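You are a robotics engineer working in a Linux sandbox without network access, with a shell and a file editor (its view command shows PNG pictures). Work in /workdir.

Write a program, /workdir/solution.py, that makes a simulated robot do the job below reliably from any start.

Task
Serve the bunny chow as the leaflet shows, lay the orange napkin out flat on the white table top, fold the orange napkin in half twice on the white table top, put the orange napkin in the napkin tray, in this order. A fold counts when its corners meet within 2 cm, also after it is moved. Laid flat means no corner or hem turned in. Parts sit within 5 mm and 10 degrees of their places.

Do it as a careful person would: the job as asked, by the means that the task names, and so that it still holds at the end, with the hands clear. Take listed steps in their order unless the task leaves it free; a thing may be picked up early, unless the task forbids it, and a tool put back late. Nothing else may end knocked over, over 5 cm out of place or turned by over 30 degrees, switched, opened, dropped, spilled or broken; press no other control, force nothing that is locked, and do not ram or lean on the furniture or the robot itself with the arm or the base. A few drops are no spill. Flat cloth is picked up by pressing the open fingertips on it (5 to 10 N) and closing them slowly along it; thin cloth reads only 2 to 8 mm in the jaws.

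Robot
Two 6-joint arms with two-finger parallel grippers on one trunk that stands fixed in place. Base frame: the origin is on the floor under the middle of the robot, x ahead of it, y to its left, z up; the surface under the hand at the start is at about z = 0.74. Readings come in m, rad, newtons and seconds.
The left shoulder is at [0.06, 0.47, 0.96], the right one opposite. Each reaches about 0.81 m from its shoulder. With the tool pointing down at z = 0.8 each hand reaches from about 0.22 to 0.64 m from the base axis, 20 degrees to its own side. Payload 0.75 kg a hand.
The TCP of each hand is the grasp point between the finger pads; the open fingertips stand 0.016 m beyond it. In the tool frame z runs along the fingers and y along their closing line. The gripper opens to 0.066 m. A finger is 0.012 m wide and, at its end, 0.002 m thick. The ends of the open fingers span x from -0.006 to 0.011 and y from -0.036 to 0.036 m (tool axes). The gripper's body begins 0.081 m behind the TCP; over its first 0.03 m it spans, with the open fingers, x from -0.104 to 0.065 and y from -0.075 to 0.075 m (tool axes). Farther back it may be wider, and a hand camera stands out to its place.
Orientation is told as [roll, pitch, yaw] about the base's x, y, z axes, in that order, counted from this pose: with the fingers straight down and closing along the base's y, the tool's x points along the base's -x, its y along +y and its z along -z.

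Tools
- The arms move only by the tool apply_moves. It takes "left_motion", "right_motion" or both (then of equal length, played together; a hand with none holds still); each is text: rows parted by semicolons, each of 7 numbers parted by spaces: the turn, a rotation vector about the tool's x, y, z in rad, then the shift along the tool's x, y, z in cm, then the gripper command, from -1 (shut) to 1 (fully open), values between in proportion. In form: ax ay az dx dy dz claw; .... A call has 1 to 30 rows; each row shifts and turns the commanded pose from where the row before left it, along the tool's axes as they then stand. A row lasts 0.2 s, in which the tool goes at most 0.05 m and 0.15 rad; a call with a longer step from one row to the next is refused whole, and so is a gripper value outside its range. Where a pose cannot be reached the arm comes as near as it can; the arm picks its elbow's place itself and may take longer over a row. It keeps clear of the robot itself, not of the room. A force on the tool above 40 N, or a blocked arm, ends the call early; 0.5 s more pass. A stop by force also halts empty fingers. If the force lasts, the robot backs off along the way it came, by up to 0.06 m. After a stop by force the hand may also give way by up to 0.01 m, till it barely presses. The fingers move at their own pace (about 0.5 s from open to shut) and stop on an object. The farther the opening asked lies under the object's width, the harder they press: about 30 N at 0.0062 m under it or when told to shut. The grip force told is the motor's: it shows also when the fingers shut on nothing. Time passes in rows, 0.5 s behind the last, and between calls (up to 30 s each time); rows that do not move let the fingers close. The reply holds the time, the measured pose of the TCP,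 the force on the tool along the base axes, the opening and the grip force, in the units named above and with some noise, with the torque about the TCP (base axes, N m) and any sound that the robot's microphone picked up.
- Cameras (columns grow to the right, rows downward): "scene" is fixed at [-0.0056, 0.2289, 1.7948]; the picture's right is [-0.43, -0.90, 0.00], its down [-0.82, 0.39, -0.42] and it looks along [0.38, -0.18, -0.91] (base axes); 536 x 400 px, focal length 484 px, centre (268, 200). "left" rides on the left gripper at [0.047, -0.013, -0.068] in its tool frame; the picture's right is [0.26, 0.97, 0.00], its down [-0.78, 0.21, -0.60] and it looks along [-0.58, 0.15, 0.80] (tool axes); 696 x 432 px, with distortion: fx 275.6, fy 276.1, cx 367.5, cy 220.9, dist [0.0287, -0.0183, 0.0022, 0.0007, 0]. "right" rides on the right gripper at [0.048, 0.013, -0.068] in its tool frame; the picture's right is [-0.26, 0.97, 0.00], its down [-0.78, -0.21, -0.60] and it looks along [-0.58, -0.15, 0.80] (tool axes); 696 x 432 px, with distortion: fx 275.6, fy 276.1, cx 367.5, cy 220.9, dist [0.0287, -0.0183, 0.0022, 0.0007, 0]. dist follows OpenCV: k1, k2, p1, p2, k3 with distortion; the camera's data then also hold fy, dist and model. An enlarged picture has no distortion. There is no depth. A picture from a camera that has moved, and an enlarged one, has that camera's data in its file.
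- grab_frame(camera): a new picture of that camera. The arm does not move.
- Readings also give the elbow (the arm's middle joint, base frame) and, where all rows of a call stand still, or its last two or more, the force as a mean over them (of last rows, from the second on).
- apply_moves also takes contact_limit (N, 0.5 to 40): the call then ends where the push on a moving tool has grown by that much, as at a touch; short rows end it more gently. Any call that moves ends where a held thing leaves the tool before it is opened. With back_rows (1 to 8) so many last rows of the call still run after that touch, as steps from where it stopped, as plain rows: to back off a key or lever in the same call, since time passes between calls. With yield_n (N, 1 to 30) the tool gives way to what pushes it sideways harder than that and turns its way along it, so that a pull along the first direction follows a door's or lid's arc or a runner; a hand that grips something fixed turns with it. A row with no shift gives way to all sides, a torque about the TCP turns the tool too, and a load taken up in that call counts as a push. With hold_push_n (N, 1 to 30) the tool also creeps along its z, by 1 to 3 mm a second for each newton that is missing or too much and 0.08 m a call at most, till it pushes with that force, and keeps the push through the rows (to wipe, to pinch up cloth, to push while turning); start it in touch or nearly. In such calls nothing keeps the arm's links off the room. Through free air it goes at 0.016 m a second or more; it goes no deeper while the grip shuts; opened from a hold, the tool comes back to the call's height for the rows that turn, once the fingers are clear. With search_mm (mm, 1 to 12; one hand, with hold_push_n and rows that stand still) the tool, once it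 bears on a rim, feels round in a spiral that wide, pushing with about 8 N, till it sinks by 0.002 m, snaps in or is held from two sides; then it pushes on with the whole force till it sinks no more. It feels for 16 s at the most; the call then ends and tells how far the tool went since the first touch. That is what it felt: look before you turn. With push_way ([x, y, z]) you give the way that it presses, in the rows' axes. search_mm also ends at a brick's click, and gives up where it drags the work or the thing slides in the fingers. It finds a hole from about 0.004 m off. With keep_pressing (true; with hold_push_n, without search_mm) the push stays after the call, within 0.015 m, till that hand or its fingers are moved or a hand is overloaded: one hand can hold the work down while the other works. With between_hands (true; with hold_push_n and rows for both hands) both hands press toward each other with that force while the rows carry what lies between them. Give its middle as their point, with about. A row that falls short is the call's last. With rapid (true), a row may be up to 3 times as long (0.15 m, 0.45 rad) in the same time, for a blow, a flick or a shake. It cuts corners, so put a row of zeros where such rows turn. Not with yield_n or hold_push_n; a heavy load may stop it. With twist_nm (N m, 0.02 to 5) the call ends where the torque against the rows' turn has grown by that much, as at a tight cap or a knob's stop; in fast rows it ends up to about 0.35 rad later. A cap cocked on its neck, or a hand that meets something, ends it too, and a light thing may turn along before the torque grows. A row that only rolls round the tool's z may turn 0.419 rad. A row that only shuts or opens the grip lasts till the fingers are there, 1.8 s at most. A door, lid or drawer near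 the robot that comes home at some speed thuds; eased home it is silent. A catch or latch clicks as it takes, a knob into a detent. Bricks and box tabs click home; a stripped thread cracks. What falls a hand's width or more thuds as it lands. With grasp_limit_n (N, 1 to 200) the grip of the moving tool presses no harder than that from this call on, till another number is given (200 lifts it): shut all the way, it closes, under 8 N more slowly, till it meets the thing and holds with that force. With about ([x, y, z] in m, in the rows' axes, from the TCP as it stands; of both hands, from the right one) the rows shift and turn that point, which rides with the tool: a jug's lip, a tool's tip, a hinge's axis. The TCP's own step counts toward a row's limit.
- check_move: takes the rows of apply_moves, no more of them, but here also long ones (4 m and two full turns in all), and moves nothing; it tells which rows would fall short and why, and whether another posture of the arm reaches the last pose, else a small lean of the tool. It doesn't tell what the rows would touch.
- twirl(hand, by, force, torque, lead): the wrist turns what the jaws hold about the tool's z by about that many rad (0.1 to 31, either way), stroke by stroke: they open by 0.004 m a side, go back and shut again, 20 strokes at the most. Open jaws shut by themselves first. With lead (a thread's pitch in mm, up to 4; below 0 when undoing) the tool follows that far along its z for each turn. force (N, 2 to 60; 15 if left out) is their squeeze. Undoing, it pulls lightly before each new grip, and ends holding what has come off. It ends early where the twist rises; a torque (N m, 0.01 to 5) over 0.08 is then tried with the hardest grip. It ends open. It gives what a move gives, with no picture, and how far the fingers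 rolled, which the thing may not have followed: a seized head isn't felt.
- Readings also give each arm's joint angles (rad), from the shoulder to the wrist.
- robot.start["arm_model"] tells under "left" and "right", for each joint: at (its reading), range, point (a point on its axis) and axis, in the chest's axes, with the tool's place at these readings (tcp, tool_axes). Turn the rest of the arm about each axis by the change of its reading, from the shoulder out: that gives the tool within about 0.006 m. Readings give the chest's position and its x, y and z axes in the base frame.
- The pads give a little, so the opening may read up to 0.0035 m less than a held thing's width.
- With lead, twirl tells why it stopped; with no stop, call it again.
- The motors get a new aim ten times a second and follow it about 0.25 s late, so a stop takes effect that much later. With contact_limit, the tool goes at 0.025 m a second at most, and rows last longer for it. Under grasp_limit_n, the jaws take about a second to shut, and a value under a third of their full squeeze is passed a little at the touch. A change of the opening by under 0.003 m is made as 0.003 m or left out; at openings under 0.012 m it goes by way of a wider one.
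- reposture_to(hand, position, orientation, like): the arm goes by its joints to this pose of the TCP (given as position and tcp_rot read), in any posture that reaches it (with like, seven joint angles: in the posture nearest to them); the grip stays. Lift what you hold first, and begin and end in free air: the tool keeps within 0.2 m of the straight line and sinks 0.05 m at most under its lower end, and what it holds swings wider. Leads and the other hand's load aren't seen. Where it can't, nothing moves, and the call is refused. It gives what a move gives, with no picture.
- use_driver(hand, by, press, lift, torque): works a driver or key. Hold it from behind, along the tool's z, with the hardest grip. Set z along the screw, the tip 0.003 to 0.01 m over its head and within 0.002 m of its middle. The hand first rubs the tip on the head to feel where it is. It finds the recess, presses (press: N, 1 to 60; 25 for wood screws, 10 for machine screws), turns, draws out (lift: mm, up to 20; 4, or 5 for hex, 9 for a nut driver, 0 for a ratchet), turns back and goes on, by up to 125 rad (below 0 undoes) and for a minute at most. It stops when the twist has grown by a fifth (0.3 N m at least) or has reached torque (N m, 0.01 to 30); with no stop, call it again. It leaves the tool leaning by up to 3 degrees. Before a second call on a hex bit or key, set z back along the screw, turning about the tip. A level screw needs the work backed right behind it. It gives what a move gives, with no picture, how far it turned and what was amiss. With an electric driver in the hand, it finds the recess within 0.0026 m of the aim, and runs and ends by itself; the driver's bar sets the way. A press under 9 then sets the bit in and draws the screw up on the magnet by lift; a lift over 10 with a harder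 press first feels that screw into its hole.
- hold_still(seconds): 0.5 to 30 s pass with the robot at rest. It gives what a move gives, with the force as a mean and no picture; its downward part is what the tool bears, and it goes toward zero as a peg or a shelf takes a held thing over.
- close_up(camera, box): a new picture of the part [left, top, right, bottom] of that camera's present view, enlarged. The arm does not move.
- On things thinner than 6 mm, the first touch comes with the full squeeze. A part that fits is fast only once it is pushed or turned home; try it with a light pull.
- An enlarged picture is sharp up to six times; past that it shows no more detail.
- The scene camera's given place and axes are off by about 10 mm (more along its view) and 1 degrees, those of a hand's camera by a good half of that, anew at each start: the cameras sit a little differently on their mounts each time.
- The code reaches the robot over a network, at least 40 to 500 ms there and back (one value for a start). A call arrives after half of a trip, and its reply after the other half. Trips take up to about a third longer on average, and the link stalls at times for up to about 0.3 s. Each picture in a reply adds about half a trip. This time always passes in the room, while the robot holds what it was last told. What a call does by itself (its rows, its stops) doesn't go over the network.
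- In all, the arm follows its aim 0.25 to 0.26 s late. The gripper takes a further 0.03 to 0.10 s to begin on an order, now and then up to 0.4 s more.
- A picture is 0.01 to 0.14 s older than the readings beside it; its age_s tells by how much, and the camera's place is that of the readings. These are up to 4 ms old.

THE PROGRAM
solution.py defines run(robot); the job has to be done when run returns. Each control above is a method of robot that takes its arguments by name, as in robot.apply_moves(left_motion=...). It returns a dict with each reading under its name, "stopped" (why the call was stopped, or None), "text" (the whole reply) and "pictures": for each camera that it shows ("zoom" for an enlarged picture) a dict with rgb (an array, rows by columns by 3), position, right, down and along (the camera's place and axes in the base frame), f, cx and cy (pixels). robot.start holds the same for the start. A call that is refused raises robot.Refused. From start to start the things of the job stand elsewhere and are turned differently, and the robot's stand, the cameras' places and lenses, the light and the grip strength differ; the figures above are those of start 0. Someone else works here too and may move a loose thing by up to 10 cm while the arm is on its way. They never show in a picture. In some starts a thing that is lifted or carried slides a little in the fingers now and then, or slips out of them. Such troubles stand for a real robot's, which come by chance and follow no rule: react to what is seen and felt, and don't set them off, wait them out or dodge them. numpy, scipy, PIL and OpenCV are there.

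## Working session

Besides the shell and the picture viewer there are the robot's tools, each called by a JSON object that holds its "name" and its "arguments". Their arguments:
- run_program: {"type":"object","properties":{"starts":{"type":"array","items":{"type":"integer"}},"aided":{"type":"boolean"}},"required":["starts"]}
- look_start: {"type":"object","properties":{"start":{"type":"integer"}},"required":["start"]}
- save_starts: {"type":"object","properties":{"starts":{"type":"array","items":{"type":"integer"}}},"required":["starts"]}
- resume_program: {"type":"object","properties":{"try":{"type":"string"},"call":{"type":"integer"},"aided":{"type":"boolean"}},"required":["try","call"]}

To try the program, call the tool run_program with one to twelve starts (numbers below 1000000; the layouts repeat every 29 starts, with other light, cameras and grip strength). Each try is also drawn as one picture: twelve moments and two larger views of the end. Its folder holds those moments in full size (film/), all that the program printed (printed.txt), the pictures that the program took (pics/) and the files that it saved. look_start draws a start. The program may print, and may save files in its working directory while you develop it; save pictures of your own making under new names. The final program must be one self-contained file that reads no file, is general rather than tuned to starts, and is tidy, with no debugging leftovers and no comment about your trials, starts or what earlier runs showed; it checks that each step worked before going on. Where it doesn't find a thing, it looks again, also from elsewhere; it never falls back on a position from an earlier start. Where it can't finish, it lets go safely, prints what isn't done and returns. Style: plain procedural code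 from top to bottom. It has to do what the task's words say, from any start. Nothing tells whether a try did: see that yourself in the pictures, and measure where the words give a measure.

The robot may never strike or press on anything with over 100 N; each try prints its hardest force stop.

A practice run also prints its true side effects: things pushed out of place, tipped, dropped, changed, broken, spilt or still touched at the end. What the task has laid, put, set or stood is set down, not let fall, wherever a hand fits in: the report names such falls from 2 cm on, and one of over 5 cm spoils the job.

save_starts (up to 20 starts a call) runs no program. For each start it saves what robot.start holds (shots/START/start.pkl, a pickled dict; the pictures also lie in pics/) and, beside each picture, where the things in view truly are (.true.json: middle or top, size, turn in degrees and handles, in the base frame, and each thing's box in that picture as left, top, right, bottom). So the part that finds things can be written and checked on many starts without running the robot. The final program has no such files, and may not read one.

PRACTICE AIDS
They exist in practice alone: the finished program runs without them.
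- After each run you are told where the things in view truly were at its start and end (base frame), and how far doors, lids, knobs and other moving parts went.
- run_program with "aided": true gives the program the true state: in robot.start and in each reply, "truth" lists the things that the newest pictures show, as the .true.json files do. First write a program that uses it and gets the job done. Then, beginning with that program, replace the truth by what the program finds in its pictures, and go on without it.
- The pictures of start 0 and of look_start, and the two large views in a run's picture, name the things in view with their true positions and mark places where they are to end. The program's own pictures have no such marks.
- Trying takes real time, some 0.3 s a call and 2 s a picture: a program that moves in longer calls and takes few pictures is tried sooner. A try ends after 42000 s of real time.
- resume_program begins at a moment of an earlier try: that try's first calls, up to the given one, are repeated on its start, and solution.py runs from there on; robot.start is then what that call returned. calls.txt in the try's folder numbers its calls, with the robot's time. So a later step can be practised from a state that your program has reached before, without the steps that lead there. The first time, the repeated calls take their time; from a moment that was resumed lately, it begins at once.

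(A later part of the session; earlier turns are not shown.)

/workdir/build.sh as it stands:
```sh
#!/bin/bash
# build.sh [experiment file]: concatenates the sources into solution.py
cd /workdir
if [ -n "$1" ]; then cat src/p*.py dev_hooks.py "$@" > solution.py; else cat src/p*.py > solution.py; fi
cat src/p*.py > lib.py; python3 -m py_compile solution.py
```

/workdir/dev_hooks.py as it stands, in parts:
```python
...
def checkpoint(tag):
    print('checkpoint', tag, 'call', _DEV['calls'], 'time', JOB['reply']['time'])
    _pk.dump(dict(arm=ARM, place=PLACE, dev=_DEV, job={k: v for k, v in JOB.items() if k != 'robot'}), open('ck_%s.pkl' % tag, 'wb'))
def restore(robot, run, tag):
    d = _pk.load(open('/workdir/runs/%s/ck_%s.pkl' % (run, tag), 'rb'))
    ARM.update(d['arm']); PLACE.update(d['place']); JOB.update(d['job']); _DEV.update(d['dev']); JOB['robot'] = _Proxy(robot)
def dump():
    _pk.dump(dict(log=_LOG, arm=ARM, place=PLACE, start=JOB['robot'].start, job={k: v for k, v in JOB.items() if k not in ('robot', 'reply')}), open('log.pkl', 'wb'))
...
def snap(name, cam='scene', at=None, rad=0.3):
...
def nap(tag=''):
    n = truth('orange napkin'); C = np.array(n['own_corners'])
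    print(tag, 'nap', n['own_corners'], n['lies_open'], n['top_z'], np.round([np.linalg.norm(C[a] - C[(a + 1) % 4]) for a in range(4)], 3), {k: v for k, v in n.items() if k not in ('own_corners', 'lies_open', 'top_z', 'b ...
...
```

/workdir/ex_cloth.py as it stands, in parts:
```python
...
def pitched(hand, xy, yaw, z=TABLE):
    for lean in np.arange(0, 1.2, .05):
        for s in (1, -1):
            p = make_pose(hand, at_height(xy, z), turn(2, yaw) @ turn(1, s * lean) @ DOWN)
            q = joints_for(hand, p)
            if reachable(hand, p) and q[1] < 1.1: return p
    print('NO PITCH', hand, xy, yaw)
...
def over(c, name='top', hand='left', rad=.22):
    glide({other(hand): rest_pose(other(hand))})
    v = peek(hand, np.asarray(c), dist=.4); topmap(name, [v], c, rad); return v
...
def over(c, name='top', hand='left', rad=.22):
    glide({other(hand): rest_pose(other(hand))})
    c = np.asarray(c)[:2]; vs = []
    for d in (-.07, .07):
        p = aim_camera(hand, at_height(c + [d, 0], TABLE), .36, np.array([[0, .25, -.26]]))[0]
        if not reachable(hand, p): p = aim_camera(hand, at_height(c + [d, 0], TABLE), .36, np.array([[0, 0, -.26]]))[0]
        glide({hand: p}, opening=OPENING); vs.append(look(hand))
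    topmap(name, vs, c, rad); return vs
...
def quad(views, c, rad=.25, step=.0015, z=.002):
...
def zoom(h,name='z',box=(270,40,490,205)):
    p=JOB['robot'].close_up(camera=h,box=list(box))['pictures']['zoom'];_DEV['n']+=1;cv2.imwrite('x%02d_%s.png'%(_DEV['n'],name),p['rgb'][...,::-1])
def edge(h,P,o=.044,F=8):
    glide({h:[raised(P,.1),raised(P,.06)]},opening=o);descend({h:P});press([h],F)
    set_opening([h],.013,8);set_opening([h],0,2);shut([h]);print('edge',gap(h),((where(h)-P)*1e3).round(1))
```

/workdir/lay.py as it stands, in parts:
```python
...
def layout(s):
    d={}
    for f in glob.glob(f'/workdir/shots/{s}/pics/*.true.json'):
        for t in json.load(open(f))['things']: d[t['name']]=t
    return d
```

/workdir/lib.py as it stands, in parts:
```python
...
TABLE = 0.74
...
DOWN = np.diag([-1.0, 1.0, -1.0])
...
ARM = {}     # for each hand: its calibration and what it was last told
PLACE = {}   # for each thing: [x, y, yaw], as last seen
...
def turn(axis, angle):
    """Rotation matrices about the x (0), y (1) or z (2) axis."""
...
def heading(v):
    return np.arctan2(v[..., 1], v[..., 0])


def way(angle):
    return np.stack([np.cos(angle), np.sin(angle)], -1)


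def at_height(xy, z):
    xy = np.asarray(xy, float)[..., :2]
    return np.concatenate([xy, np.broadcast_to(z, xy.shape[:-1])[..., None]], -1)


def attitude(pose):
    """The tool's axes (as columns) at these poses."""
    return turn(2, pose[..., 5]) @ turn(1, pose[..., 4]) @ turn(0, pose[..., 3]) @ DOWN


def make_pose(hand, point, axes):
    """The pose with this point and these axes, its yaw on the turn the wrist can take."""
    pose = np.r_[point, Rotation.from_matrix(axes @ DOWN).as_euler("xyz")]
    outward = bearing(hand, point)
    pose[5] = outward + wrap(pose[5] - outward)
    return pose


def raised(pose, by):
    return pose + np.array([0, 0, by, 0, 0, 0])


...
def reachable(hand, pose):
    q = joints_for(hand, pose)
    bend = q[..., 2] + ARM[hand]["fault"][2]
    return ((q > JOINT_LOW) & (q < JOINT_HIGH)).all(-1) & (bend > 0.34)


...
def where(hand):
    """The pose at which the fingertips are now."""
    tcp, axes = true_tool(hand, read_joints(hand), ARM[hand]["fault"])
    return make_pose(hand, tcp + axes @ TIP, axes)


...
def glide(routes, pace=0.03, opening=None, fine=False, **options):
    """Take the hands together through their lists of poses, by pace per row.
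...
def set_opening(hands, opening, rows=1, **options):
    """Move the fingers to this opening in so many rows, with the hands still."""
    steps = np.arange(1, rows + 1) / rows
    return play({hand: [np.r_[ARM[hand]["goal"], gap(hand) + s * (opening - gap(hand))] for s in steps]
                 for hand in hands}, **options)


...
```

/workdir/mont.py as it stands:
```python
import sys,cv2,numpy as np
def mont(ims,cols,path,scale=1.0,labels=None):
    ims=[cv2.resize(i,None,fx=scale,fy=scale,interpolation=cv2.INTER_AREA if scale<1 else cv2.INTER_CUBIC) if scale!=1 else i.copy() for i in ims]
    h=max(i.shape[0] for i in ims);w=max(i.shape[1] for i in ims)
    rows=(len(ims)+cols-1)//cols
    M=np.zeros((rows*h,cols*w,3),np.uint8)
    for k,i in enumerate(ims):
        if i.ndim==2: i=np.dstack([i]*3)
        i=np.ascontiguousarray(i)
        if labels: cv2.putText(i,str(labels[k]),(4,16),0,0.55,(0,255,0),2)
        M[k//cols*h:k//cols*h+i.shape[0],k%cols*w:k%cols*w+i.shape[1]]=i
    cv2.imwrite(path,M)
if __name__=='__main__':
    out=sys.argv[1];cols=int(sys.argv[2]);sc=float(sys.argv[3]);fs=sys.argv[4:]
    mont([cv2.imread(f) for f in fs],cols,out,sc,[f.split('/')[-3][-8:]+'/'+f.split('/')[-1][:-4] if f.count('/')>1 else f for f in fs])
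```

```bash
cd /workdir; cat dev_hooks.py; cat ex_cloth.py; cat e3.py; cat m.sh; cat off.py
```

```text
# ---- development hooks
import pickle as _pk, time as _time, copy as _copy, os as _os
np.set_printoptions(precision=4, suppress=True, linewidth=170)
_LOG = []
_DEV = dict(calls=0, n=0, truth={})
_mv = make_view
def make_view(hand, picture):
    v = _mv(hand, picture)
    _LOG.append(dict(hand=hand, picture=picture, reply={k: x for k, x in JOB['reply'].items() if k != 'pictures'}, arm=_copy.deepcopy(ARM), place=_copy.deepcopy(PLACE), tag=JOB.get('tag'), truth=_copy.deepcopy(_DEV['truth']), call=_DEV['calls']))
    v['n'] = len(_LOG) - 1
    return v
class _Proxy:
    def __init__(s, r):
        s.r = r; s.start = r.start; s.Refused = r.Refused; s.note(r.start)
    def note(s, reply):
        for t in reply.get('truth', []): _DEV['truth'][t['name']] = t
    def __getattr__(s, k):
        f = getattr(s.r, k)
        def g(**a):
            r = f(**a); _DEV['calls'] += 1; s.note(r)
            if k == 'apply_moves' and (r['stopped'] or any(' hand' in q for q in r)): print('   [%d] stop:' % _DEV['calls'], r['stopped'], [(q, r[q]) for q in r if ' hand' in q])
            return r
        return g
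_begin = begin
def begin(robot):
    _begin(_Proxy(robot))
def truth(name):
    for k, t in _DEV['truth'].items():
        if name in k and 'centre' in t: return t
def checkpoint(tag):
    print('checkpoint', tag, 'call', _DEV['calls'], 'time', JOB['reply']['time'])
    _pk.dump(dict(arm=ARM, place=PLACE, dev=_DEV, job={k: v for k, v in JOB.items() if k != 'robot'}), open('ck_%s.pkl' % tag, 'wb'))
def restore(robot, run, tag):
    d = _pk.load(open('/workdir/runs/%s/ck_%s.pkl' % (run, tag), 'rb'))
    ARM.update(d['arm']); PLACE.update(d['place']); JOB.update(d['job']); _DEV.update(d['dev']); JOB['robot'] = _Proxy(robot)
def dump():
    _pk.dump(dict(log=_LOG, arm=ARM, place=PLACE, start=JOB['robot'].start, job={k: v for k, v in JOB.items() if k not in ('robot', 'reply')}), open('log.pkl', 'wb'))
def st(tag='', hands=HANDS):
    r = JOB['reply']
    print(tag, 't', r['time'], *['%s %s F%s gap %.4f g%.0f' % (h[0], where(h).round(4), r[h + '_wrist_force'], gap(h), r[h + '_grasp_force']) for h in hands])
def snap(name, cam='scene', at=None, rad=0.3):
    r = JOB['robot']
    if cam == 'scene' and at is not None:
        if 'scene' not in _DEV: _DEV['scene'] = {k: v for k, v in r.grab_frame(camera='scene')['pictures']['scene'].items() if k != 'rgb'}
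        p = _DEV['scene']; l = (np.asarray(at) - p['position']) @ camera_axes(p); u, v = l[:2] / l[2] * p['f'] + [p['cx'], p['cy']]; s = rad * p['f'] / l[2]
        p = r.close_up(camera='scene', box=[int(max(0, u - s * 1.34)), int(max(0, v - s)), int(min(536, u + s * 1.34)), int(min(400, v + s))])['pictures']['zoom']
    elif cam == 'scene': p = r.grab_frame(camera=cam)['pictures'][cam]
    else: p = r.grab_frame(camera=cam)['pictures'][cam]; make_view(cam, p)
    _DEV['n'] += 1
    cv2.imwrite('x%02d_%s.png' % (_DEV['n'], name), p['rgb'][..., ::-1])
def nap(tag=''):
    n = truth('orange napkin'); C = np.array(n['own_corners'])
    print(tag, 'nap', n['own_corners'], n['lies_open'], n['top_z'], np.round([np.linalg.norm(C[a] - C[(a + 1) % 4]) for a in range(4)], 3), {k: v for k, v in n.items() if k not in ('own_corners', 'lies_open', 'top_z', 'box', 'name', 'corners', 'centre')}); return C
def topmap(name, views, c, rad=.22, marks=()):
    pts = at_height(grid(np.asarray(c[:2]) - rad, np.asarray(c[:2]) + rad, rad / 320), TABLE)
    im = np.dstack([from_above(views, [np.where(v['free'], v['rgb'][..., k] / v['white'][k] * 200, np.nan).astype(np.float32) for v in views], pts) for k in (2, 1, 0)])
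    im = np.ascontiguousarray(np.clip(np.nan_to_num(im), 0, 255).astype(np.uint8)[::-1, ::-1])
    px = lambda p: (int((c[1] + rad - p[1]) * 320 / rad), int((c[0] + rad - p[0]) * 320 / rad))
    for x in np.arange(0, .9, .1):
        for y in np.arange(-.7, .8, .1): cv2.drawMarker(im, px((x, y)), (255, 0, 0), 0, 7)
    cv2.putText(im, '%.2f %.2f' % tuple(c[:2]), (500, 630), 0, .6, (255, 0, 0), 2)
    t = truth('orange napkin')
    for i, p in enumerate(t['own_corners'] if t else []): cv2.circle(im, px(p), 3, (0, 255, 0), -1); cv2.putText(im, str(i), px(p), 0, .6, (0, 160, 0), 2)
    for p in marks: cv2.circle(im, px(p), 5, (255, 0, 255), 1)
    _DEV['n'] += 1; cv2.imwrite('x%02d_%s.png' % (_DEV['n'], name), im)
def tilted(hand, point, yaw, lean):
    out = bearing(hand, point)
    axes = spin(np.r_[way(out - np.pi / 2), 0] * lean) @ turn(2, yaw) @ DOWN
    return make_pose(hand, point, axes)
def least_lean(hand, point, yaw):
    for lean in np.arange(0,1.6,.05):
        if reachable(hand, tilted(hand, point, yaw, lean)): return tilted(hand, point, yaw, lean+.08 if lean else 0)
    print('UNREACHABLE',hand,point)
def lifting(hand): return JOB['reply'][hand + '_wrist_force'][2]
def take_lag(hand): ARM[hand]['lead'] = inverse(hand, *ARM[hand]['aim']) - read_joints(hand)
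def descend(poses, **o):
    glide({h: raised(p, .02) for h, p in poses.items()}, pace=.012, **o)
    for h in poses: ARM[h]['idle'] = lifting(h)
    for z in (.007, 0):
        for h in poses: take_lag(h)
        glide({h: raised(p, z) for h, p in poses.items()}, pace=.01, fine=True)
def press(hands, force):
    for _ in range(8):
        weak = [h for h in hands if lifting(h) - ARM[h]['idle'] < force - 1]
        if not weak: return
        for h in weak: ARM[h]['lead'][1] += np.clip((force - lifting(h) + ARM[h]['idle']) / 700, .002, .012)
        play({h: [np.r_[ARM[h]['goal'], ARM[h]['opening']]] * 2 for h in weak})
def pinch(poses, opening, force=7, rows=8):
    glide({h: raised(p, .06) for h, p in poses.items()}, opening=opening)
    descend(poses); press(poses, force)
    for h in poses: print('   touch', h, ((where(h) - poses[h]) * 1e3).round(1), 'F', round(lifting(h) - ARM[h]['idle'], 1), end=' ')
    set_opening(poses, 0, rows); shut(poses)
    print('gap', [gap(h) for h in poses], 'F', [round(lifting(h) - ARM[h]['idle'], 1) for h in poses])
def lay_go(poses, opening=.05, force=4):
    descend(poses); press(poses, force); set_opening(poses, opening, 6)
    glide({h: raised(p, .06) for h, p in poses.items()}, pace=.015)
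def wedge_corners(views, low, high, step=.0015):
    points = grid(np.asarray(low) - .045, np.asarray(high) + .045, step)
    like = np.nan_to_num(from_above(views, [likeness(v, 'cloth') for v in views], at_height(points, TABLE + .001)), nan=.5)
    k = grid((-30 * step,) * 2, (30.5 * step,) * 2, step)
    angles = np.arange(0, 2 * np.pi, np.radians(4)); S = []
    for a in angles:
        u, v = k @ way(a - np.pi / 4), k @ way(a + np.pi / 4); near, far = np.minimum(u, v), np.maximum(u, v)
        s = 1
        for im, m in ((like, (near > 0) & (near < .006) & (far < .04)), (like, (near > 0) & (far < .012)), (1 - like, (near < 0) & (near > -.006) & (far < .04))):
            s = s * cv2.matchTemplate(im, (m / m.sum()).astype(np.float32), cv2.TM_CCORR)
        S.append(s)
    S = np.array(S); best = S.max(0); pk = (best == ndimage.maximum_filter(best, 13)) & (best > .5)
    return sorted([(float(best[i, j]), points[i + 30, j + 30], angles[S[:, i, j].argmax()]) for i, j in zip(*np.nonzero(pk))], key=lambda c: -c[0])
def peek(hand, target, yaw=None, dist=.22):
    b = bearing(hand, target)
    for pitch in np.arange(.3, -.9, -.1):
        p = aim_camera(hand, at_height(target, TABLE), dist, np.array([[0, pitch, b if yaw is None else yaw]]))[0]
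        if reachable(hand, p) and p[2] > .83: break
    glide({hand: p}, opening=OPENING); return look(hand)
def see_corner(hand, hint, r=.025):
    v = peek(hand, hint); c = wedge_corners([v], hint[:2] - r, hint[:2] + r)
    print('  corner', hand, [(round(s, 2), p.round(4), round(a, 2)) for s, p, a in c[:2]], 'hint', hint)
    return c[0][1], c[0][2]
def yaw_near(hand, point, yaw, want):
    return make_pose(hand, at_height(point, TABLE), turn(2, want + wrap(yaw - want, np.pi)) @ DOWN)
def pitched(hand, xy, yaw, z=TABLE):
    for lean in np.arange(0, 1.2, .05):
        for s in (1, -1):
            p = make_pose(hand, at_height(xy, z), turn(2, yaw) @ turn(1, s * lean) @ DOWN)
            q = joints_for(hand, p)
            if reachable(hand, p) and q[1] < 1.1: return p
    print('NO PITCH', hand, xy, yaw)
def shut(hands):
    for _ in range(4):
        if all(JOB['reply'][h + '_grasp_force'] > 15 for h in hands): return
        set_opening(hands, 0)
def pinch_point(c, a, yaw, opening, margin=.005):
    hems = way(a + np.array([-1, 1]) * np.pi / 4); d = way(yaw + np.pi / 2); e = way(yaw)
    return c + (margin + np.abs(hems @ d) * opening / 2 + np.abs(hems @ e) * .003) @ hems
def over(c, name='top', hand='left', rad=.22):
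    glide({other(hand): rest_pose(other(hand))})
    v = peek(hand, np.asarray(c), dist=.4); topmap(name, [v], c, rad); return v
def slide(hand, p, shift, force=4, opening=.02):
    glide({hand: raised(p, .06)}, opening=opening); descend({hand: p}); press([hand], force)
    q = p.copy(); q[:2] += shift
    glide({hand: q}, pace=.006, fine=True); print('   slid', ((where(hand) - q) * 1e3).round(1), round(lifting(hand) - ARM[hand]['idle'], 1))
    glide({hand: raised(q, .06)}, pace=.015)
def over(c, name='top', hand='left', rad=.22):
    glide({other(hand): rest_pose(other(hand))})
    c = np.asarray(c)[:2]; vs = []
    for d in (-.07, .07):
        p = aim_camera(hand, at_height(c + [d, 0], TABLE), .36, np.array([[0, .25, -.26]]))[0]
        if not reachable(hand, p): p = aim_camera(hand, at_height(c + [d, 0], TABLE), .36, np.array([[0, 0, -.26]]))[0]
        glide({hand: p}, opening=OPENING); vs.append(look(hand))
    topmap(name, vs, c, rad); return vs
def pinch(poses, opening, force=6):
    glide({h: raised(p, .06) for h, p in poses.items()}, opening=opening)
    descend(poses); press(poses, force)
    for h in poses: print('   touch', h, ((where(h) - poses[h]) * 1e3).round(1), 'F', round(lifting(h) - ARM[h]['idle'], 1), end=' ')
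    play({h: [np.r_[ARM[h]['goal'], o] for o in (*np.linspace(opening, .014, 5)[1:], 0, 0)] for h in poses}); shut(poses)
    print('gap', [gap(h) for h in poses], 'F', [round(lifting(h) - ARM[h]['idle'], 1) for h in poses])
def quad(views, c, rad=.25, step=.0015, z=.002):
    pts = grid(np.asarray(c[:2]) - rad, np.asarray(c[:2]) + rad, step)
    like = np.nan_to_num(from_above(views, [likeness(v, 'cloth') for v in views], at_height(pts, TABLE + z)), nan=0)
    loop = max(cv2.findContours((like > .5).astype(np.uint8), cv2.RETR_EXTERNAL, cv2.CHAIN_APPROX_NONE)[0], key=cv2.contourArea)[:, 0]
    loop = pts[loop[:, 1], loop[:, 0]]
    box = cv2.boxPoints(cv2.minAreaRect((loop * 1000).astype(np.float32))) / 1000
    mid = box.mean(0); Q = np.array([loop[(loop @ (unit(b - box[i - 1]) + unit(b - box[(i + 1) % 4]))).argmax()] for i, b in enumerate(box)])
    Q = Q[np.argsort((heading(Q - mid) + 0) % (2 * np.pi))]
    print('quad', Q.round(4).tolist(), length(Q - np.roll(Q, -1, 0)).round(3), 'area', round(cv2.contourArea((loop * 1000).astype(np.float32)) / 298 ** 2, 3)); return Q
def pinch(poses, opening, force=6, rows=4):
    glide({h: raised(p, .06) for h, p in poses.items()}, opening=opening)
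    descend(poses); press(poses, force)
    for h in poses: print('   touch', h, ((where(h) - poses[h]) * 1e3).round(1), 'F', round(lifting(h) - ARM[h]['idle'], 1), end=' ')
    play({h: [np.r_[ARM[h]['goal'], o] for o in (*np.linspace(opening, .014, rows + 1)[1:], 0, 0)] for h in poses}); shut(poses)
    print('gap', [gap(h) for h in poses], 'F', [round(lifting(h) - ARM[h]['idle'], 1) for h in poses], [((where(h) - poses[h]) * 1e3).round(1) for h in poses])
def corners(): return np.array(truth('orange napkin')['own_corners'])
def zoom(h,name='z',box=(270,40,490,205)):
    p=JOB['robot'].close_up(camera=h,box=list(box))['pictures']['zoom'];_DEV['n']+=1;cv2.imwrite('x%02d_%s.png'%(_DEV['n'],name),p['rgb'][...,::-1])
def edge(h,P,o=.044,F=8):
    glide({h:[raised(P,.1),raised(P,.06)]},opening=o);descend({h:P});press([h],F)
    set_opening([h],.013,8);set_opening([h],0,2);shut([h]);print('edge',gap(h),((where(h)-P)*1e3).round(1))
def run(robot):
    restore(robot,'031_start22','f1')
    try:
        m=np.array([.383,.02,.75]);h='left'
        P=pitched(h,[.398,.119-.014],0);edge(h,P);zoom(h)
        def go(x,y,z,r=0):
            p=make_pose(h,[x,y,TABLE+z],turn(0,r)@DOWN)
            while not reachable(h,p): p=make_pose(h,p[:3],turn(0,-.03)@attitude(p))
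            glide({h:p},pace=.015)
        go(.398,.11,.02);go(.35,.2,.02);C=nap();snap('p',h)
        y1=(C[2,1]+C[3,1])/2-.004;x1=(C[2,0]+C[3,0])/2+.068;y0=.2
        for f in(.5,1,1.5,2,2.4,2.8):
            s=(1-np.cos(f))/2;go(.35+s*(x1-.35),y0+s*(y1+.025-y0),.01+.11*np.sin(f));nap()
            if f in(1.5,2.4): snap('s',at=m,rad=.2)
        go(x1,y1+.025,.012);nap();snap('s',at=m,rad=.2);snap('p',h);checkpoint('pre')
        set_opening([h],.03);go(x1,y1+.0,.03);go(x1,y1,.1)
        nap();Q=quad(over(m),m);checkpoint('f2')
    finally: dump()
#!/bin/bash
# m.sh cols height [glob]: montage of the snaps of the newest run
cd /workdir; r=$(ls -d runs/* | tail -1); rm -f v/a.png; python3 - "$1" "$2" $r/${3:-x*}.png <<'P'
import sys,cv2,numpy as np
fs=sys.argv[3:];n=int(sys.argv[1]);H=int(sys.argv[2]);ims=[]
for f in fs:
    i=cv2.imread(f);i=cv2.resize(i,(int(H*i.shape[1]/i.shape[0]),H),interpolation=cv2.INTER_AREA);cv2.putText(i,f.split('/')[-1][1:-4],(2,14),0,.5,(0,200,0),2);ims.append(i)
rows=[np.hstack(ims[k:k+n]) for k in range(0,len(ims),n)];W=max(r.shape[1] for r in rows)
cv2.imwrite('v/a.png',np.vstack([np.pad(r,((0,0),(0,W-r.shape[1]),(0,0))) for r in rows]))
P
# offline helpers
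import pickle, copy, cv2, numpy as np
from lib import *
import lib
from mont import mont
np.set_printoptions(precision=4, suppress=True, linewidth=170)
def load(run):
    d=pickle.load(open(f'/workdir/runs/{run}/log.pkl','rb'))
    ARM.clear();ARM.update(d['arm']);PLACE.clear();PLACE.update(d['place']);JOB.update(d.get('job',{}))
    return d
def view_of(e):
    JOB['reply']=e['reply'];v=make_view(e['hand'],e['picture']);v['truth']=e.get('truth');v['tag']=e.get('tag');return v
def draw(view,pts,col=(0,255,0),im=None,s=1):
    im=cv2.resize(view['rgb'][...,::-1],None,fx=s,fy=s,interpolation=cv2.INTER_CUBIC) if im is None else im
    for p in project(view,pts):
        if np.abs(p).max()<3000: cv2.circle(im,(int((p[0]+.5)*s*16-8),int((p[1]+.5)*s*16-8)),10,col,-1,cv2.LINE_AA,4)
    return im
def crop(im,view,pts,s,m=15):
    p=project(view,pts);a=np.maximum(p.min(0)-m,0)*s;b=(p.max(0)+m)*s
    return im[int(a[1]):int(b[1]),int(a[0]):int(b[0])]
```

```bash
cd /workdir; ls runs | tail -12; cat e4.py; tail -30 runs/$(ls runs | tail -1)/printed.txt; cat lay.py; cat shots/0/pics/*scene.true.json | head -c 3500
```

```text
025_start22
026_start22
027_start22
028_start22
029_start22
030_start22
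031_start22
032_start22
033_start22
034_start22
035_start22
036_start22
def rep(h,tag):
    r=JOB['reply'];q=read_joints(h);lag=inverse(h,*ARM[h]['aim'])-q
    print(tag,'miss',((where(h)-ARM[h]['goal'])*1e3).round(1),'lag',(lag*1e3).round(0),'F',r[h+'_wrist_force'],r[h+'_torque'])
def run(robot):
    restore(robot,'010_start13','survey')
    h='left'
    ARM[h]['drifted']=True;renew_aim(h);rep(h,'renew')
    for xy in ((.55,.25),(.35,.55),(.24,.12)):
        p=make_pose(h,at_height(xy,TABLE),turn(2,bearing(h,xy)+np.pi/2)@DOWN);print(p,joints_for(h,p))
        glide({h:[raised(p,.15),raised(p,.05)]},opening=.05);rep(h,'hi')
        glide({h:[raised(p,.015)]},pace=.01);rep(h,'lo')
        ARM[h]['lead']=inverse(h,*ARM[h]['aim'])-read_joints(h)
        glide({h:[raised(p,.004)]},pace=.01,fine=True);rep(h,'hover')
        ARM[h]['lead']=inverse(h,*ARM[h]['aim'])-read_joints(h)
        glide({h:[p]},pace=.01,fine=True);rep(h,'on')
        for k in range(5):
            ARM[h]['lead'][1]+=.006;play({h:[np.r_[p,.05]]*3});rep(h,'press')
        ARM[h]['lead'][2]+=.006;play({h:[np.r_[p,.05]]*3});rep(h,'elbow')
        glide({h:[raised(p,.15)]});rep(h,'up')
edge 0.0034 [  2.7  -5.1   2.  -12.5 -11.   -3.9]
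 nap [[0.289, 0.228, 0.741], [0.29, 0.22, 0.743], [0.314, -0.061, 0.741], [0.313, -0.055, 0.741]] 0.47 0.77 [0.008 0.282 0.006 0.284] {}
 nap [[0.296, 0.226, 0.778], [0.292, 0.217, 0.785], [0.313, -0.058, 0.741], [0.312, -0.052, 0.741]] 0.45 0.811 [0.012 0.279 0.006 0.281] {}
 nap [[0.319, 0.194, 0.825], [0.302, 0.183, 0.835], [0.313, -0.058, 0.741], [0.313, -0.052, 0.741]] 0.39 0.855 [0.023 0.259 0.006 0.26 ] {}
 nap [[0.331, 0.14, 0.845], [0.312, 0.13, 0.856], [0.313, -0.058, 0.741], [0.313, -0.052, 0.741]] 0.3 0.882 [0.024 0.22  0.006 0.219] {}
 nap [[0.339, 0.083, 0.834], [0.32, 0.074, 0.848], [0.313, -0.058, 0.741], [0.313, -0.052, 0.741]] 0.26 0.874 [0.025 0.17  0.006 0.166] {}
 nap [[0.345, 0.045, 0.806], [0.331, 0.039, 0.819], [0.313, -0.058, 0.741], [0.313, -0.052, 0.741]] 0.24 0.84 [0.02  0.126 0.006 0.121] {}
 nap [[0.343, 0.021, 0.767], [0.327, 0.011, 0.781], [0.312, -0.059, 0.741], [0.312, -0.054, 0.741]] 0.24 0.801 [0.023 0.082 0.005 0.085] {}
 nap [[0.332, 0.002, 0.743], [0.323, -0.011, 0.766], [0.31, -0.059, 0.744], [0.311, -0.054, 0.742]] 0.24 0.777 [0.028 0.054 0.005 0.06 ] {}
checkpoint pre call 267 time 385.8
 nap [[0.323, -0.082, 0.753], [0.318, -0.084, 0.752], [0.31, -0.059, 0.742], [0.311, -0.054, 0.741]] 0.27 0.761 [0.005 0.028 0.005 0.033] {}
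quad [[0.4315, 0.082], [0.283, 0.061], [0.3205, -0.089], [0.451, -0.0725]] [0.15  0.155 0.132 0.156] area 0.256
checkpoint f2 call 275 time 394.8
import json,glob,numpy as np
def layout(s):
    d={}
    for f in glob.glob(f'/workdir/shots/{s}/pics/*.true.json'):
        for t in json.load(open(f))['things']: d[t['name']]=t
    return d
{"time_s": 0.0, "things": [{"name": "serving board", "centre": [0.292, -0.208, 0.748], "size": [0.224, 0.166, 0.016], "yaw": -93.0, "tilt": 0, "foot_top_z": [0.74, 0.756], "box": [325, 170, 443, 265]}, {"name": "curry-filled loaf", "centre": [0.448, -0.098, 0.77], "size": [0.058, 0.076, 0.06], "yaw": 59.0, "tilt": 0, "foot_top_z": [0.74, 0.8], "box": [297, 154, 325, 195]}, {"name": "bread plug", "centre": [0.383, 0.008, 0.752], "size": [0.04, 0.056, 0.024], "yaw": -14.0, "tilt": 0, "foot_top_z": [0.74, 0.764], "box": [269, 208, 296, 229]}, {"name": "sambal spoon", "centre": [0.485, -0.198, 0.746], "size": [0.111, 0.03, 0.012], "yaw": -155.0, "tilt": 0, "foot_top_z": [0.74, 0.752], "box": [344, 154, 358, 166]}, {"name": "carrot sambal dish", "centre": [0.55, -0.083, 0.756], "size": [0.045, 0.045, 0.032], "yaw": 143.0, "tilt": 0, "foot_top_z": [0.74, 0.772], "box": [277, 136, 295, 157]}, {"name": "chutney dish", "centre": [0.382, -0.402, 0.756], "size": [0.045, 0.045, 0.032], "yaw": -6.0, "tilt": 0, "foot_top_z": [0.74, 0.772], "box": [423, 142, 444, 163]}, {"name": "raita dish", "centre": [0.277, -0.375, 0.756], "size": [0.045, 0.045, 0.032], "yaw": -136.0, "tilt": 0, "foot_top_z": [0.74, 0.772], "box": [437, 181, 459, 202]}, {"name": "orange napkin", "centre": [0.471, 0.186, 0.759], "corners": [[0.577, 0.158, 0.744], [0.531, 0.258, 0.743], [0.391, 0.2, 0.741], [0.506, 0.051, 0.741]], "top_z": 0.805, "own_corners": [[0.447, 0.205, 0.741], [0.422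, 0.133, 0.749], [0.506, 0.051, 0.741], [0.531, 0.258, 0.743]], "lies_open": 0.28, "box": [174, 181, 234, 251]}, {"name": "tray", "top": [0.389, 0.428, 0.745], "size": [0.195, 0.195], "yaw": -78.0}, {"name": "napkin tray", "centre": [0.389, 0.428, 0.754], "size": [0.205, 0.205, 0.028], "yaw": -78.0, "tilt": 0, "foot_top_z": [0.74, 0.768], "box": [40, 230, 170, 317]}, {"name": "leaflet", "centre": [0.715, -0.168, 0.873], "size": [0.42, 0.193, 0.265], "yaw": -92.0, "tilt": 0, "foot_top_z": [0.74, 1.005], "box": [192, 0, 374, 140]}]}
```

View /workdir/start0/pics/000_scene.png

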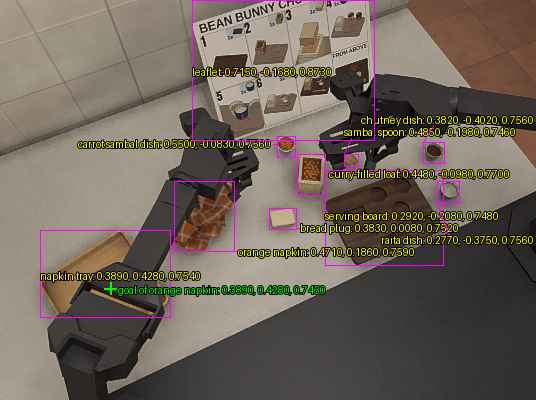

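```bash
cd /workdir; python3 -c "
from lay import *
for k,t in layout(22).items(): print(k,t.get('centre',t.get('top')),t.get('yaw'))
"; cat lv.py; ./m.sh 3 300; ls runs/036_start22
```

```text
serving board [0.325, -0.299, 0.748] -81.0
curry-filled loaf [0.277, -0.521, 0.77] -167.0
bread plug [0.429, -0.491, 0.752] 92.0
sambal spoon [0.514, -0.201, 0.746] 0.0
carrot sambal dish [0.568, -0.402, 0.756] 98.0
chutney dish [0.485, -0.295, 0.756] -160.0
raita dish [0.476, -0.378, 0.756] -80.0
orange napkin [0.421, 0.041, 0.76] None
white table top [0.506, -0.06, 0.74] -90.0
tray [0.304, 0.348, 0.745] -91.0
leaflet [0.705, -0.26, 0.873] -90.0
napkin tray [0.304, 0.348, 0.754] -91.0
from lay import layout
import numpy as np, cv2
from mont import mont
ims=[]
def P(p): return (int((0.75-p[1])*300),int((0.82-p[0])*300))
for s in range(29):
    d=layout(s); im=np.full((215,420,3),255,np.uint8)
    for k,t in d.items():
        if 'centre' not in t: continue
        c=np.array(t['centre'][:2])
        if 'own_corners' in t:
            for i,q in enumerate(t['own_corners']): cv2.putText(im,str(i),(P(q)[0]-4,P(q)[1]+4),0,.45,(0,90,255),2)
            continue
        if 'size' not in t: continue
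        a=np.radians(t['yaw']);R=np.array([[np.cos(a),-np.sin(a)],[np.sin(a),np.cos(a)]])
        h=np.array(t['size'][:2])/2
        pts=[P(c+R@(h*sg)) for sg in np.array([[1,1],[1,-1],[-1,-1],[-1,1]])]
        cv2.polylines(im,[np.array(pts)],True,(0,0,0),1)
    for y in (.47,-.47): cv2.circle(im,P((.06,y)),int(.59*300),(255,150,150),1)
    ims.append(im)
print(layout(0)['serving board'],layout(0)['orange napkin'])
mont(ims,4,'v/a.png',1,[str(i) for i in range(29)])
calls.txt
ck_f2.pkl
ck_pre.pkl
film
film.png
log.pkl
pics
printed.txt
solution.py
x19_z.png
x20_p.png
x21_s.png
x22_s.png
x23_s.png
x24_p.png
x25_top.png
```

View /workdir/v/a.png

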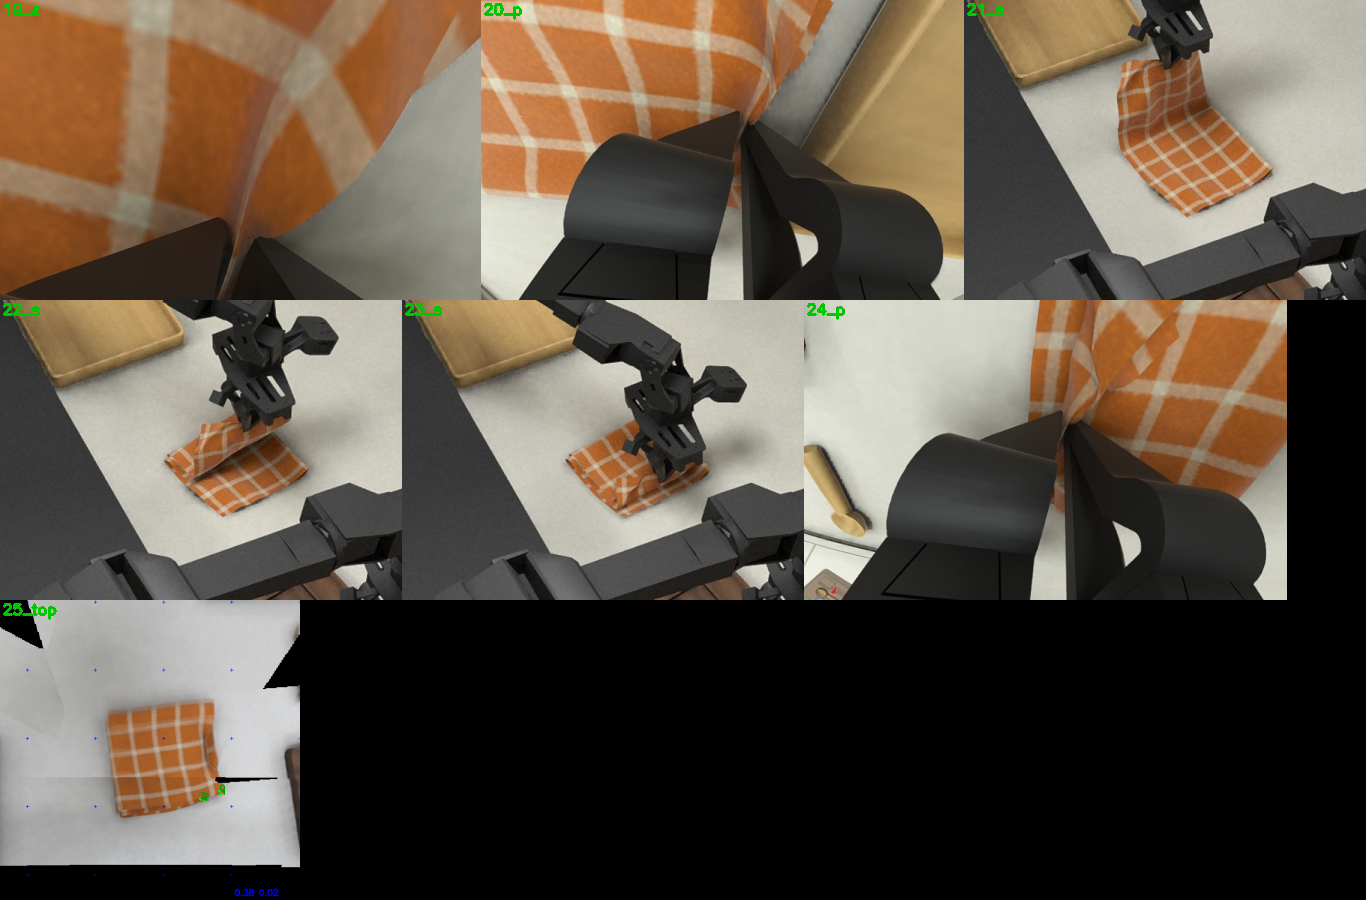

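```bash
cd /workdir; cat > e3.py <<'E'
def run(robot):
    restore(robot,'036_start22','pre')
    try:
        m=np.array([.383,.02,.75]);h='left'
        def go(x,y,z,r=0,**o):
            p=make_pose(h,[x,y,TABLE+z],turn(0,r)@DOWN)
            while not reachable(h,p): p=make_pose(h,p[:3],turn(0,-.03)@attitude(p))
            glide({h:p},pace=.015,**o)
        g=ARM[h]['goal'].copy();print(g,where(h))
        x1,y1=g[0]-.008,g[1]+.02
        go(x1,y1,.012);nap()
        set_opening([h],.03,2);snap('o',h);go(x1,y1,.03);snap('o',h);go(x1,y1,.1);nap()
        Q=quad(over(m),m);checkpoint('f2')
        i=np.argmax((Q+np.roll(Q,-1,0))[:,1]);a,b=Q[i],Q[(i+1)%4];mid=(a+b)/2;n=way(heading(b-a)-np.pi/2);print(mid,n)
        P=pitched(h,mid-.012*n,heading(n)-np.pi/2);edge(h,P,o=.05);zoom(h);nap()
        glide({h:raised(P,.05)},pace=.015);snap('s',at=m,rad=.2);nap()
        glide({h:raised(P,.11)},pace=.015);snap('s',at=m,rad=.2);nap()
        glide({h:raised(P,.19)},pace=.015);snap('s',at=m,rad=.2);nap();checkpoint('up')
        T=PLACE['tray'];print(T)
        go(T[0],T[1]-.07,.19);snap('s',at=at_height(T,.76),rad=.2);nap()
        go(T[0],T[1]-.04,.14);go(T[0],T[1]+.01,.10);snap('s',at=at_height(T,.76),rad=.2);go(T[0],T[1]+.045,.05);go(T[0],T[1]+.06,.018);nap();snap('s',at=at_height(T,.76),rad=.2)
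        set_opening([h],.03,2);go(T[0],T[1]+.06,.1);nap();over(T[:2])
    finally: dump()
E
./build.sh ex_cloth.py e3.py
```

```text
(no output)
```

{"name": "resume_program", "arguments": {"try": "036_start22", "call": 267, "aided": true}}

```text
start 22: the program ran to its end; ended at 438 s after 43 calls; force stops 0; side effects: none; picture: runs/037_start22/film.png
truly, at the start (base frame, m): serving board middle [0.325, -0.299, 0.748], turned -81.0 degrees; curry-filled loaf middle [0.277, -0.521, 0.77], turned -167.0 degrees; bread plug middle [0.429, -0.491, 0.752], turned 92.0 degrees; sambal spoon middle [0.514, -0.201, 0.746], turned 0.0 degrees; carrot sambal dish middle [0.568, -0.402, 0.756], turned 98.0 degrees; chutney dish middle [0.485, -0.295, 0.756], turned -160.0 degrees; raita dish middle [0.476, -0.378, 0.756], turned -80.0 degrees; orange napkin middle [0.421, 0.041, 0.76], its own corners [[0.404, 0.067, 0.74], [0.37, 0.008, 0.746], [0.425, -0.1, 0.746], [0.503, 0.092, 0.741]], 31% lying open; white table top top [0.506, -0.06, 0.74], turned -90.0 degrees; tray top [0.304, 0.348, 0.745], turned -91.0 degrees; leaflet middle [0.705, -0.26, 0.873], turned -90.0 degrees; napkin tray middle [0.304, 0.348, 0.754], turned -91.0 degrees
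truly, at the end (base frame, m): serving board middle [0.325, -0.299, 0.748], turned -81.0 degrees; curry-filled loaf middle [0.277, -0.521, 0.77], turned -167.0 degrees; bread plug middle [0.429, -0.491, 0.752], turned 92.0 degrees; sambal spoon middle [0.514, -0.201, 0.746], turned 0.0 degrees; carrot sambal dish middle [0.568, -0.402, 0.756], turned 98.0 degrees; chutney dish middle [0.485, -0.295, 0.756], turned -160.0 degrees; raita dish middle [0.476, -0.378, 0.756], turned -80.0 degrees; orange napkin middle [0.31, 0.356, 0.757], its own corners [[0.245, 0.291, 0.75], [0.252, 0.281, 0.746], [0.238, 0.332, 0.746], [0.258, 0.331, 0.746]], 24% lying open; white table top top [0.506, -0.06, 0.74], turned -90.0 degrees; tray top [0.304, 0.348, 0.745], turned -91.0 degrees; napkin tray middle [0.304, 0.348, 0.754], turned -91.0 degrees
[ 0.3815 -0.037   0.752  -0.09    0.     -0.    ] [ 0.377  -0.0355  0.7531 -0.0893  0.0021 -0.0038]
 nap [[0.319, 0.017, 0.744], [0.32, 0.0, 0.766], [0.314, -0.047, 0.744], [0.314, -0.042, 0.742]] 0.23 0.77 [0.028 0.052 0.005 0.059] {}
 nap [[0.311, 0.013, 0.745], [0.313, 0.002, 0.752], [0.309, -0.053, 0.742], [0.31, -0.048, 0.741]] 0.23 0.772 [0.013 0.056 0.005 0.061] {}
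quad [[0.4225, 0.094], [0.2845, 0.0685], [0.307, -0.0545], [0.436, -0.029]] [0.14  0.125 0.131 0.124] area 0.2
checkpoint f2 call 278 time 395.9
[0.3535 0.0813] [-0.1817  0.9834]
   [285] stop: stopped in row 8 (left hand): the held thing left the tool; the commanded pose is now the measured one [('stopped in row 8 (left hand)', 'the held thing left the tool; the commanded pose is now the measured one')]
   [286] stop: stopped in row 1 (left hand): the held thing left the tool; the commanded pose is now the measured one [('stopped in row 1 (left hand)', 'the held thing left the tool; the commanded pose is now the measured one')]
edge 0.0026 [ 3.3 -4.6  2.6 -9.2 -7.9  2.3]
 nap [[0.316, 0.022, 0.745], [0.318, 0.009, 0.748], [0.315, -0.052, 0.742], [0.316, -0.047, 0.741]] 0.21 0.771 [0.013 0.061 0.005 0.069] {}
 nap [[0.309, 0.035, 0.765], [0.311, 0.024, 0.758], [0.311, -0.037, 0.742], [0.312, -0.032, 0.741]] 0.2 0.8 [0.013 0.063 0.005 0.071] {}
 nap [[0.296, 0.017, 0.744], [0.299, 0.003, 0.741], [0.293, 0.028, 0.746], [0.294, 0.036, 0.741]] 0.14 0.861 [0.015 0.026 0.009 0.019] {}
 nap [[0.292, 0.032, 0.814], [0.302, 0.03, 0.793], [0.295, 0.068, 0.813], [0.306, 0.079, 0.795]] 0.09 0.942 [0.023 0.044 0.024 0.053] {}
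checkpoint up call 294 time 413.9
[ 0.3055  0.3465 -0.024 ]
 nap [[0.238, 0.249, 0.824], [0.247, 0.245, 0.803], [0.244, 0.282, 0.825], [0.264, 0.3, 0.806]] 0.09 0.953 [0.023 0.043 0.033 0.06 ] {}
 nap [[0.245, 0.293, 0.75], [0.252, 0.281, 0.746], [0.238, 0.331, 0.746], [0.258, 0.331, 0.746]] 0.23 0.787 [0.014 0.052 0.02  0.04 ] {}
 nap [[0.245, 0.291, 0.75], [0.252, 0.281, 0.746], [0.238, 0.332, 0.746], [0.258, 0.331, 0.746]] 0.24 0.78 [0.013 0.053 0.02  0.042] {}
```

```bash
cd /workdir; ./m.sh 4 250
```

```text
(no output)
```

View /workdir/v/a.png

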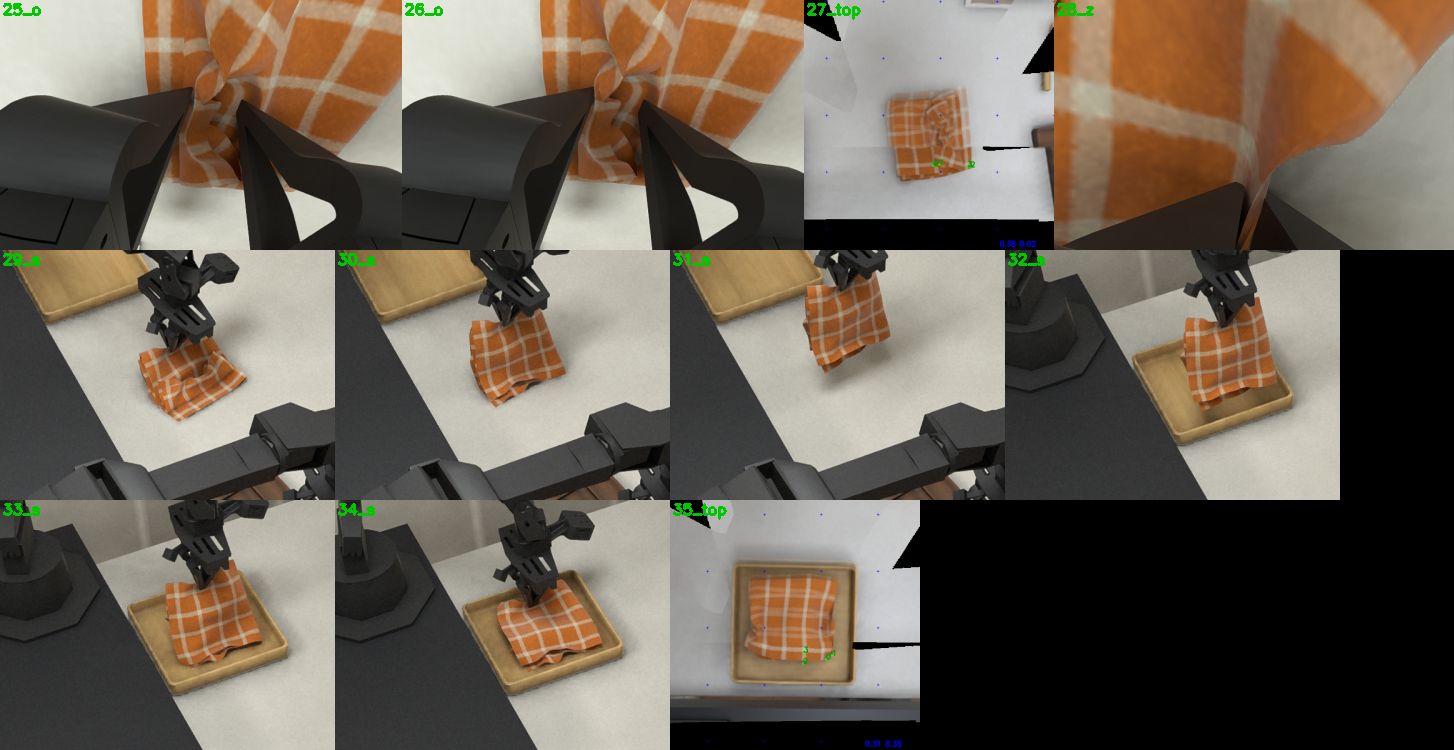

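```bash
cd /workdir; cat > e3.py <<'E'
def run(robot):
    restore(robot,'031_start22','f1')
    try:
        m=np.array([.383,.02,.75]);h='left'
        P=pitched(h,[.398,.119-.008],0);edge(h,P,o=.036);zoom(h)
        def go(x,y,z,r=0,**o):
            p=make_pose(h,[x,y,TABLE+z],turn(0,r)@DOWN)
            while not reachable(h,p): p=make_pose(h,p[:3],turn(0,-.03)@attitude(p))
            glide({h:p},pace=.015,**o)
        go(.398,.115,.02);go(.35,.2,.02);C=nap();snap('p',h)
        y1=(C[2,1]+C[3,1])/2+.034;x1=(C[2,0]+C[3,0])/2+.062;y0=.2
        for f in(.5,1,1.5,2,2.4,2.8):
            s=(1-np.cos(f))/2;go(.35+s*(x1-.35),y0+s*(y1-y0),.01+.11*np.sin(f))
        go(x1,y1,.012);nap();snap('s',at=m,rad=.15);snap('p',h);checkpoint('pre')
        set_opening([h],.024);snap('o',h);go(x1,y1-.015,.012);snap('o',h);nap();go(x1,y1-.035,.016);snap('o',h);nap();go(x1,y1-.035,.1)
        nap();Q=quad(over(m),m);checkpoint('f2')
        i=np.argmax((Q+np.roll(Q,-1,0))[:,1]);a,b=Q[i],Q[(i+1)%4];mid=(a+b)/2;n=way(heading(b-a)-np.pi/2);print(mid,n)
        P=pitched(h,mid-.012*n,heading(n)-np.pi/2);edge(h,P,o=.05);zoom(h);nap()
        T=PLACE['tray'];print(T)
        glide({h:raised(P,.05)},pace=.015);go(T[0],T[1]-.12,.07);snap('s',at=at_height(T,.76),rad=.2);nap()
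        go(T[0],T[1]-.02,.07);snap('s',at=at_height(T,.76),rad=.2);nap()
        go(T[0],T[1]+.03,.05);snap('s',at=at_height(T,.76),rad=.2);go(T[0],T[1]+.055,.018);nap();snap('s',at=at_height(T,.76),rad=.2)
        set_opening([h],.024,2);go(T[0],T[1]+.06,.1);nap();over(T[:2])
    finally: dump()
E
./build.sh ex_cloth.py e3.py
```

```text
(no output)
```

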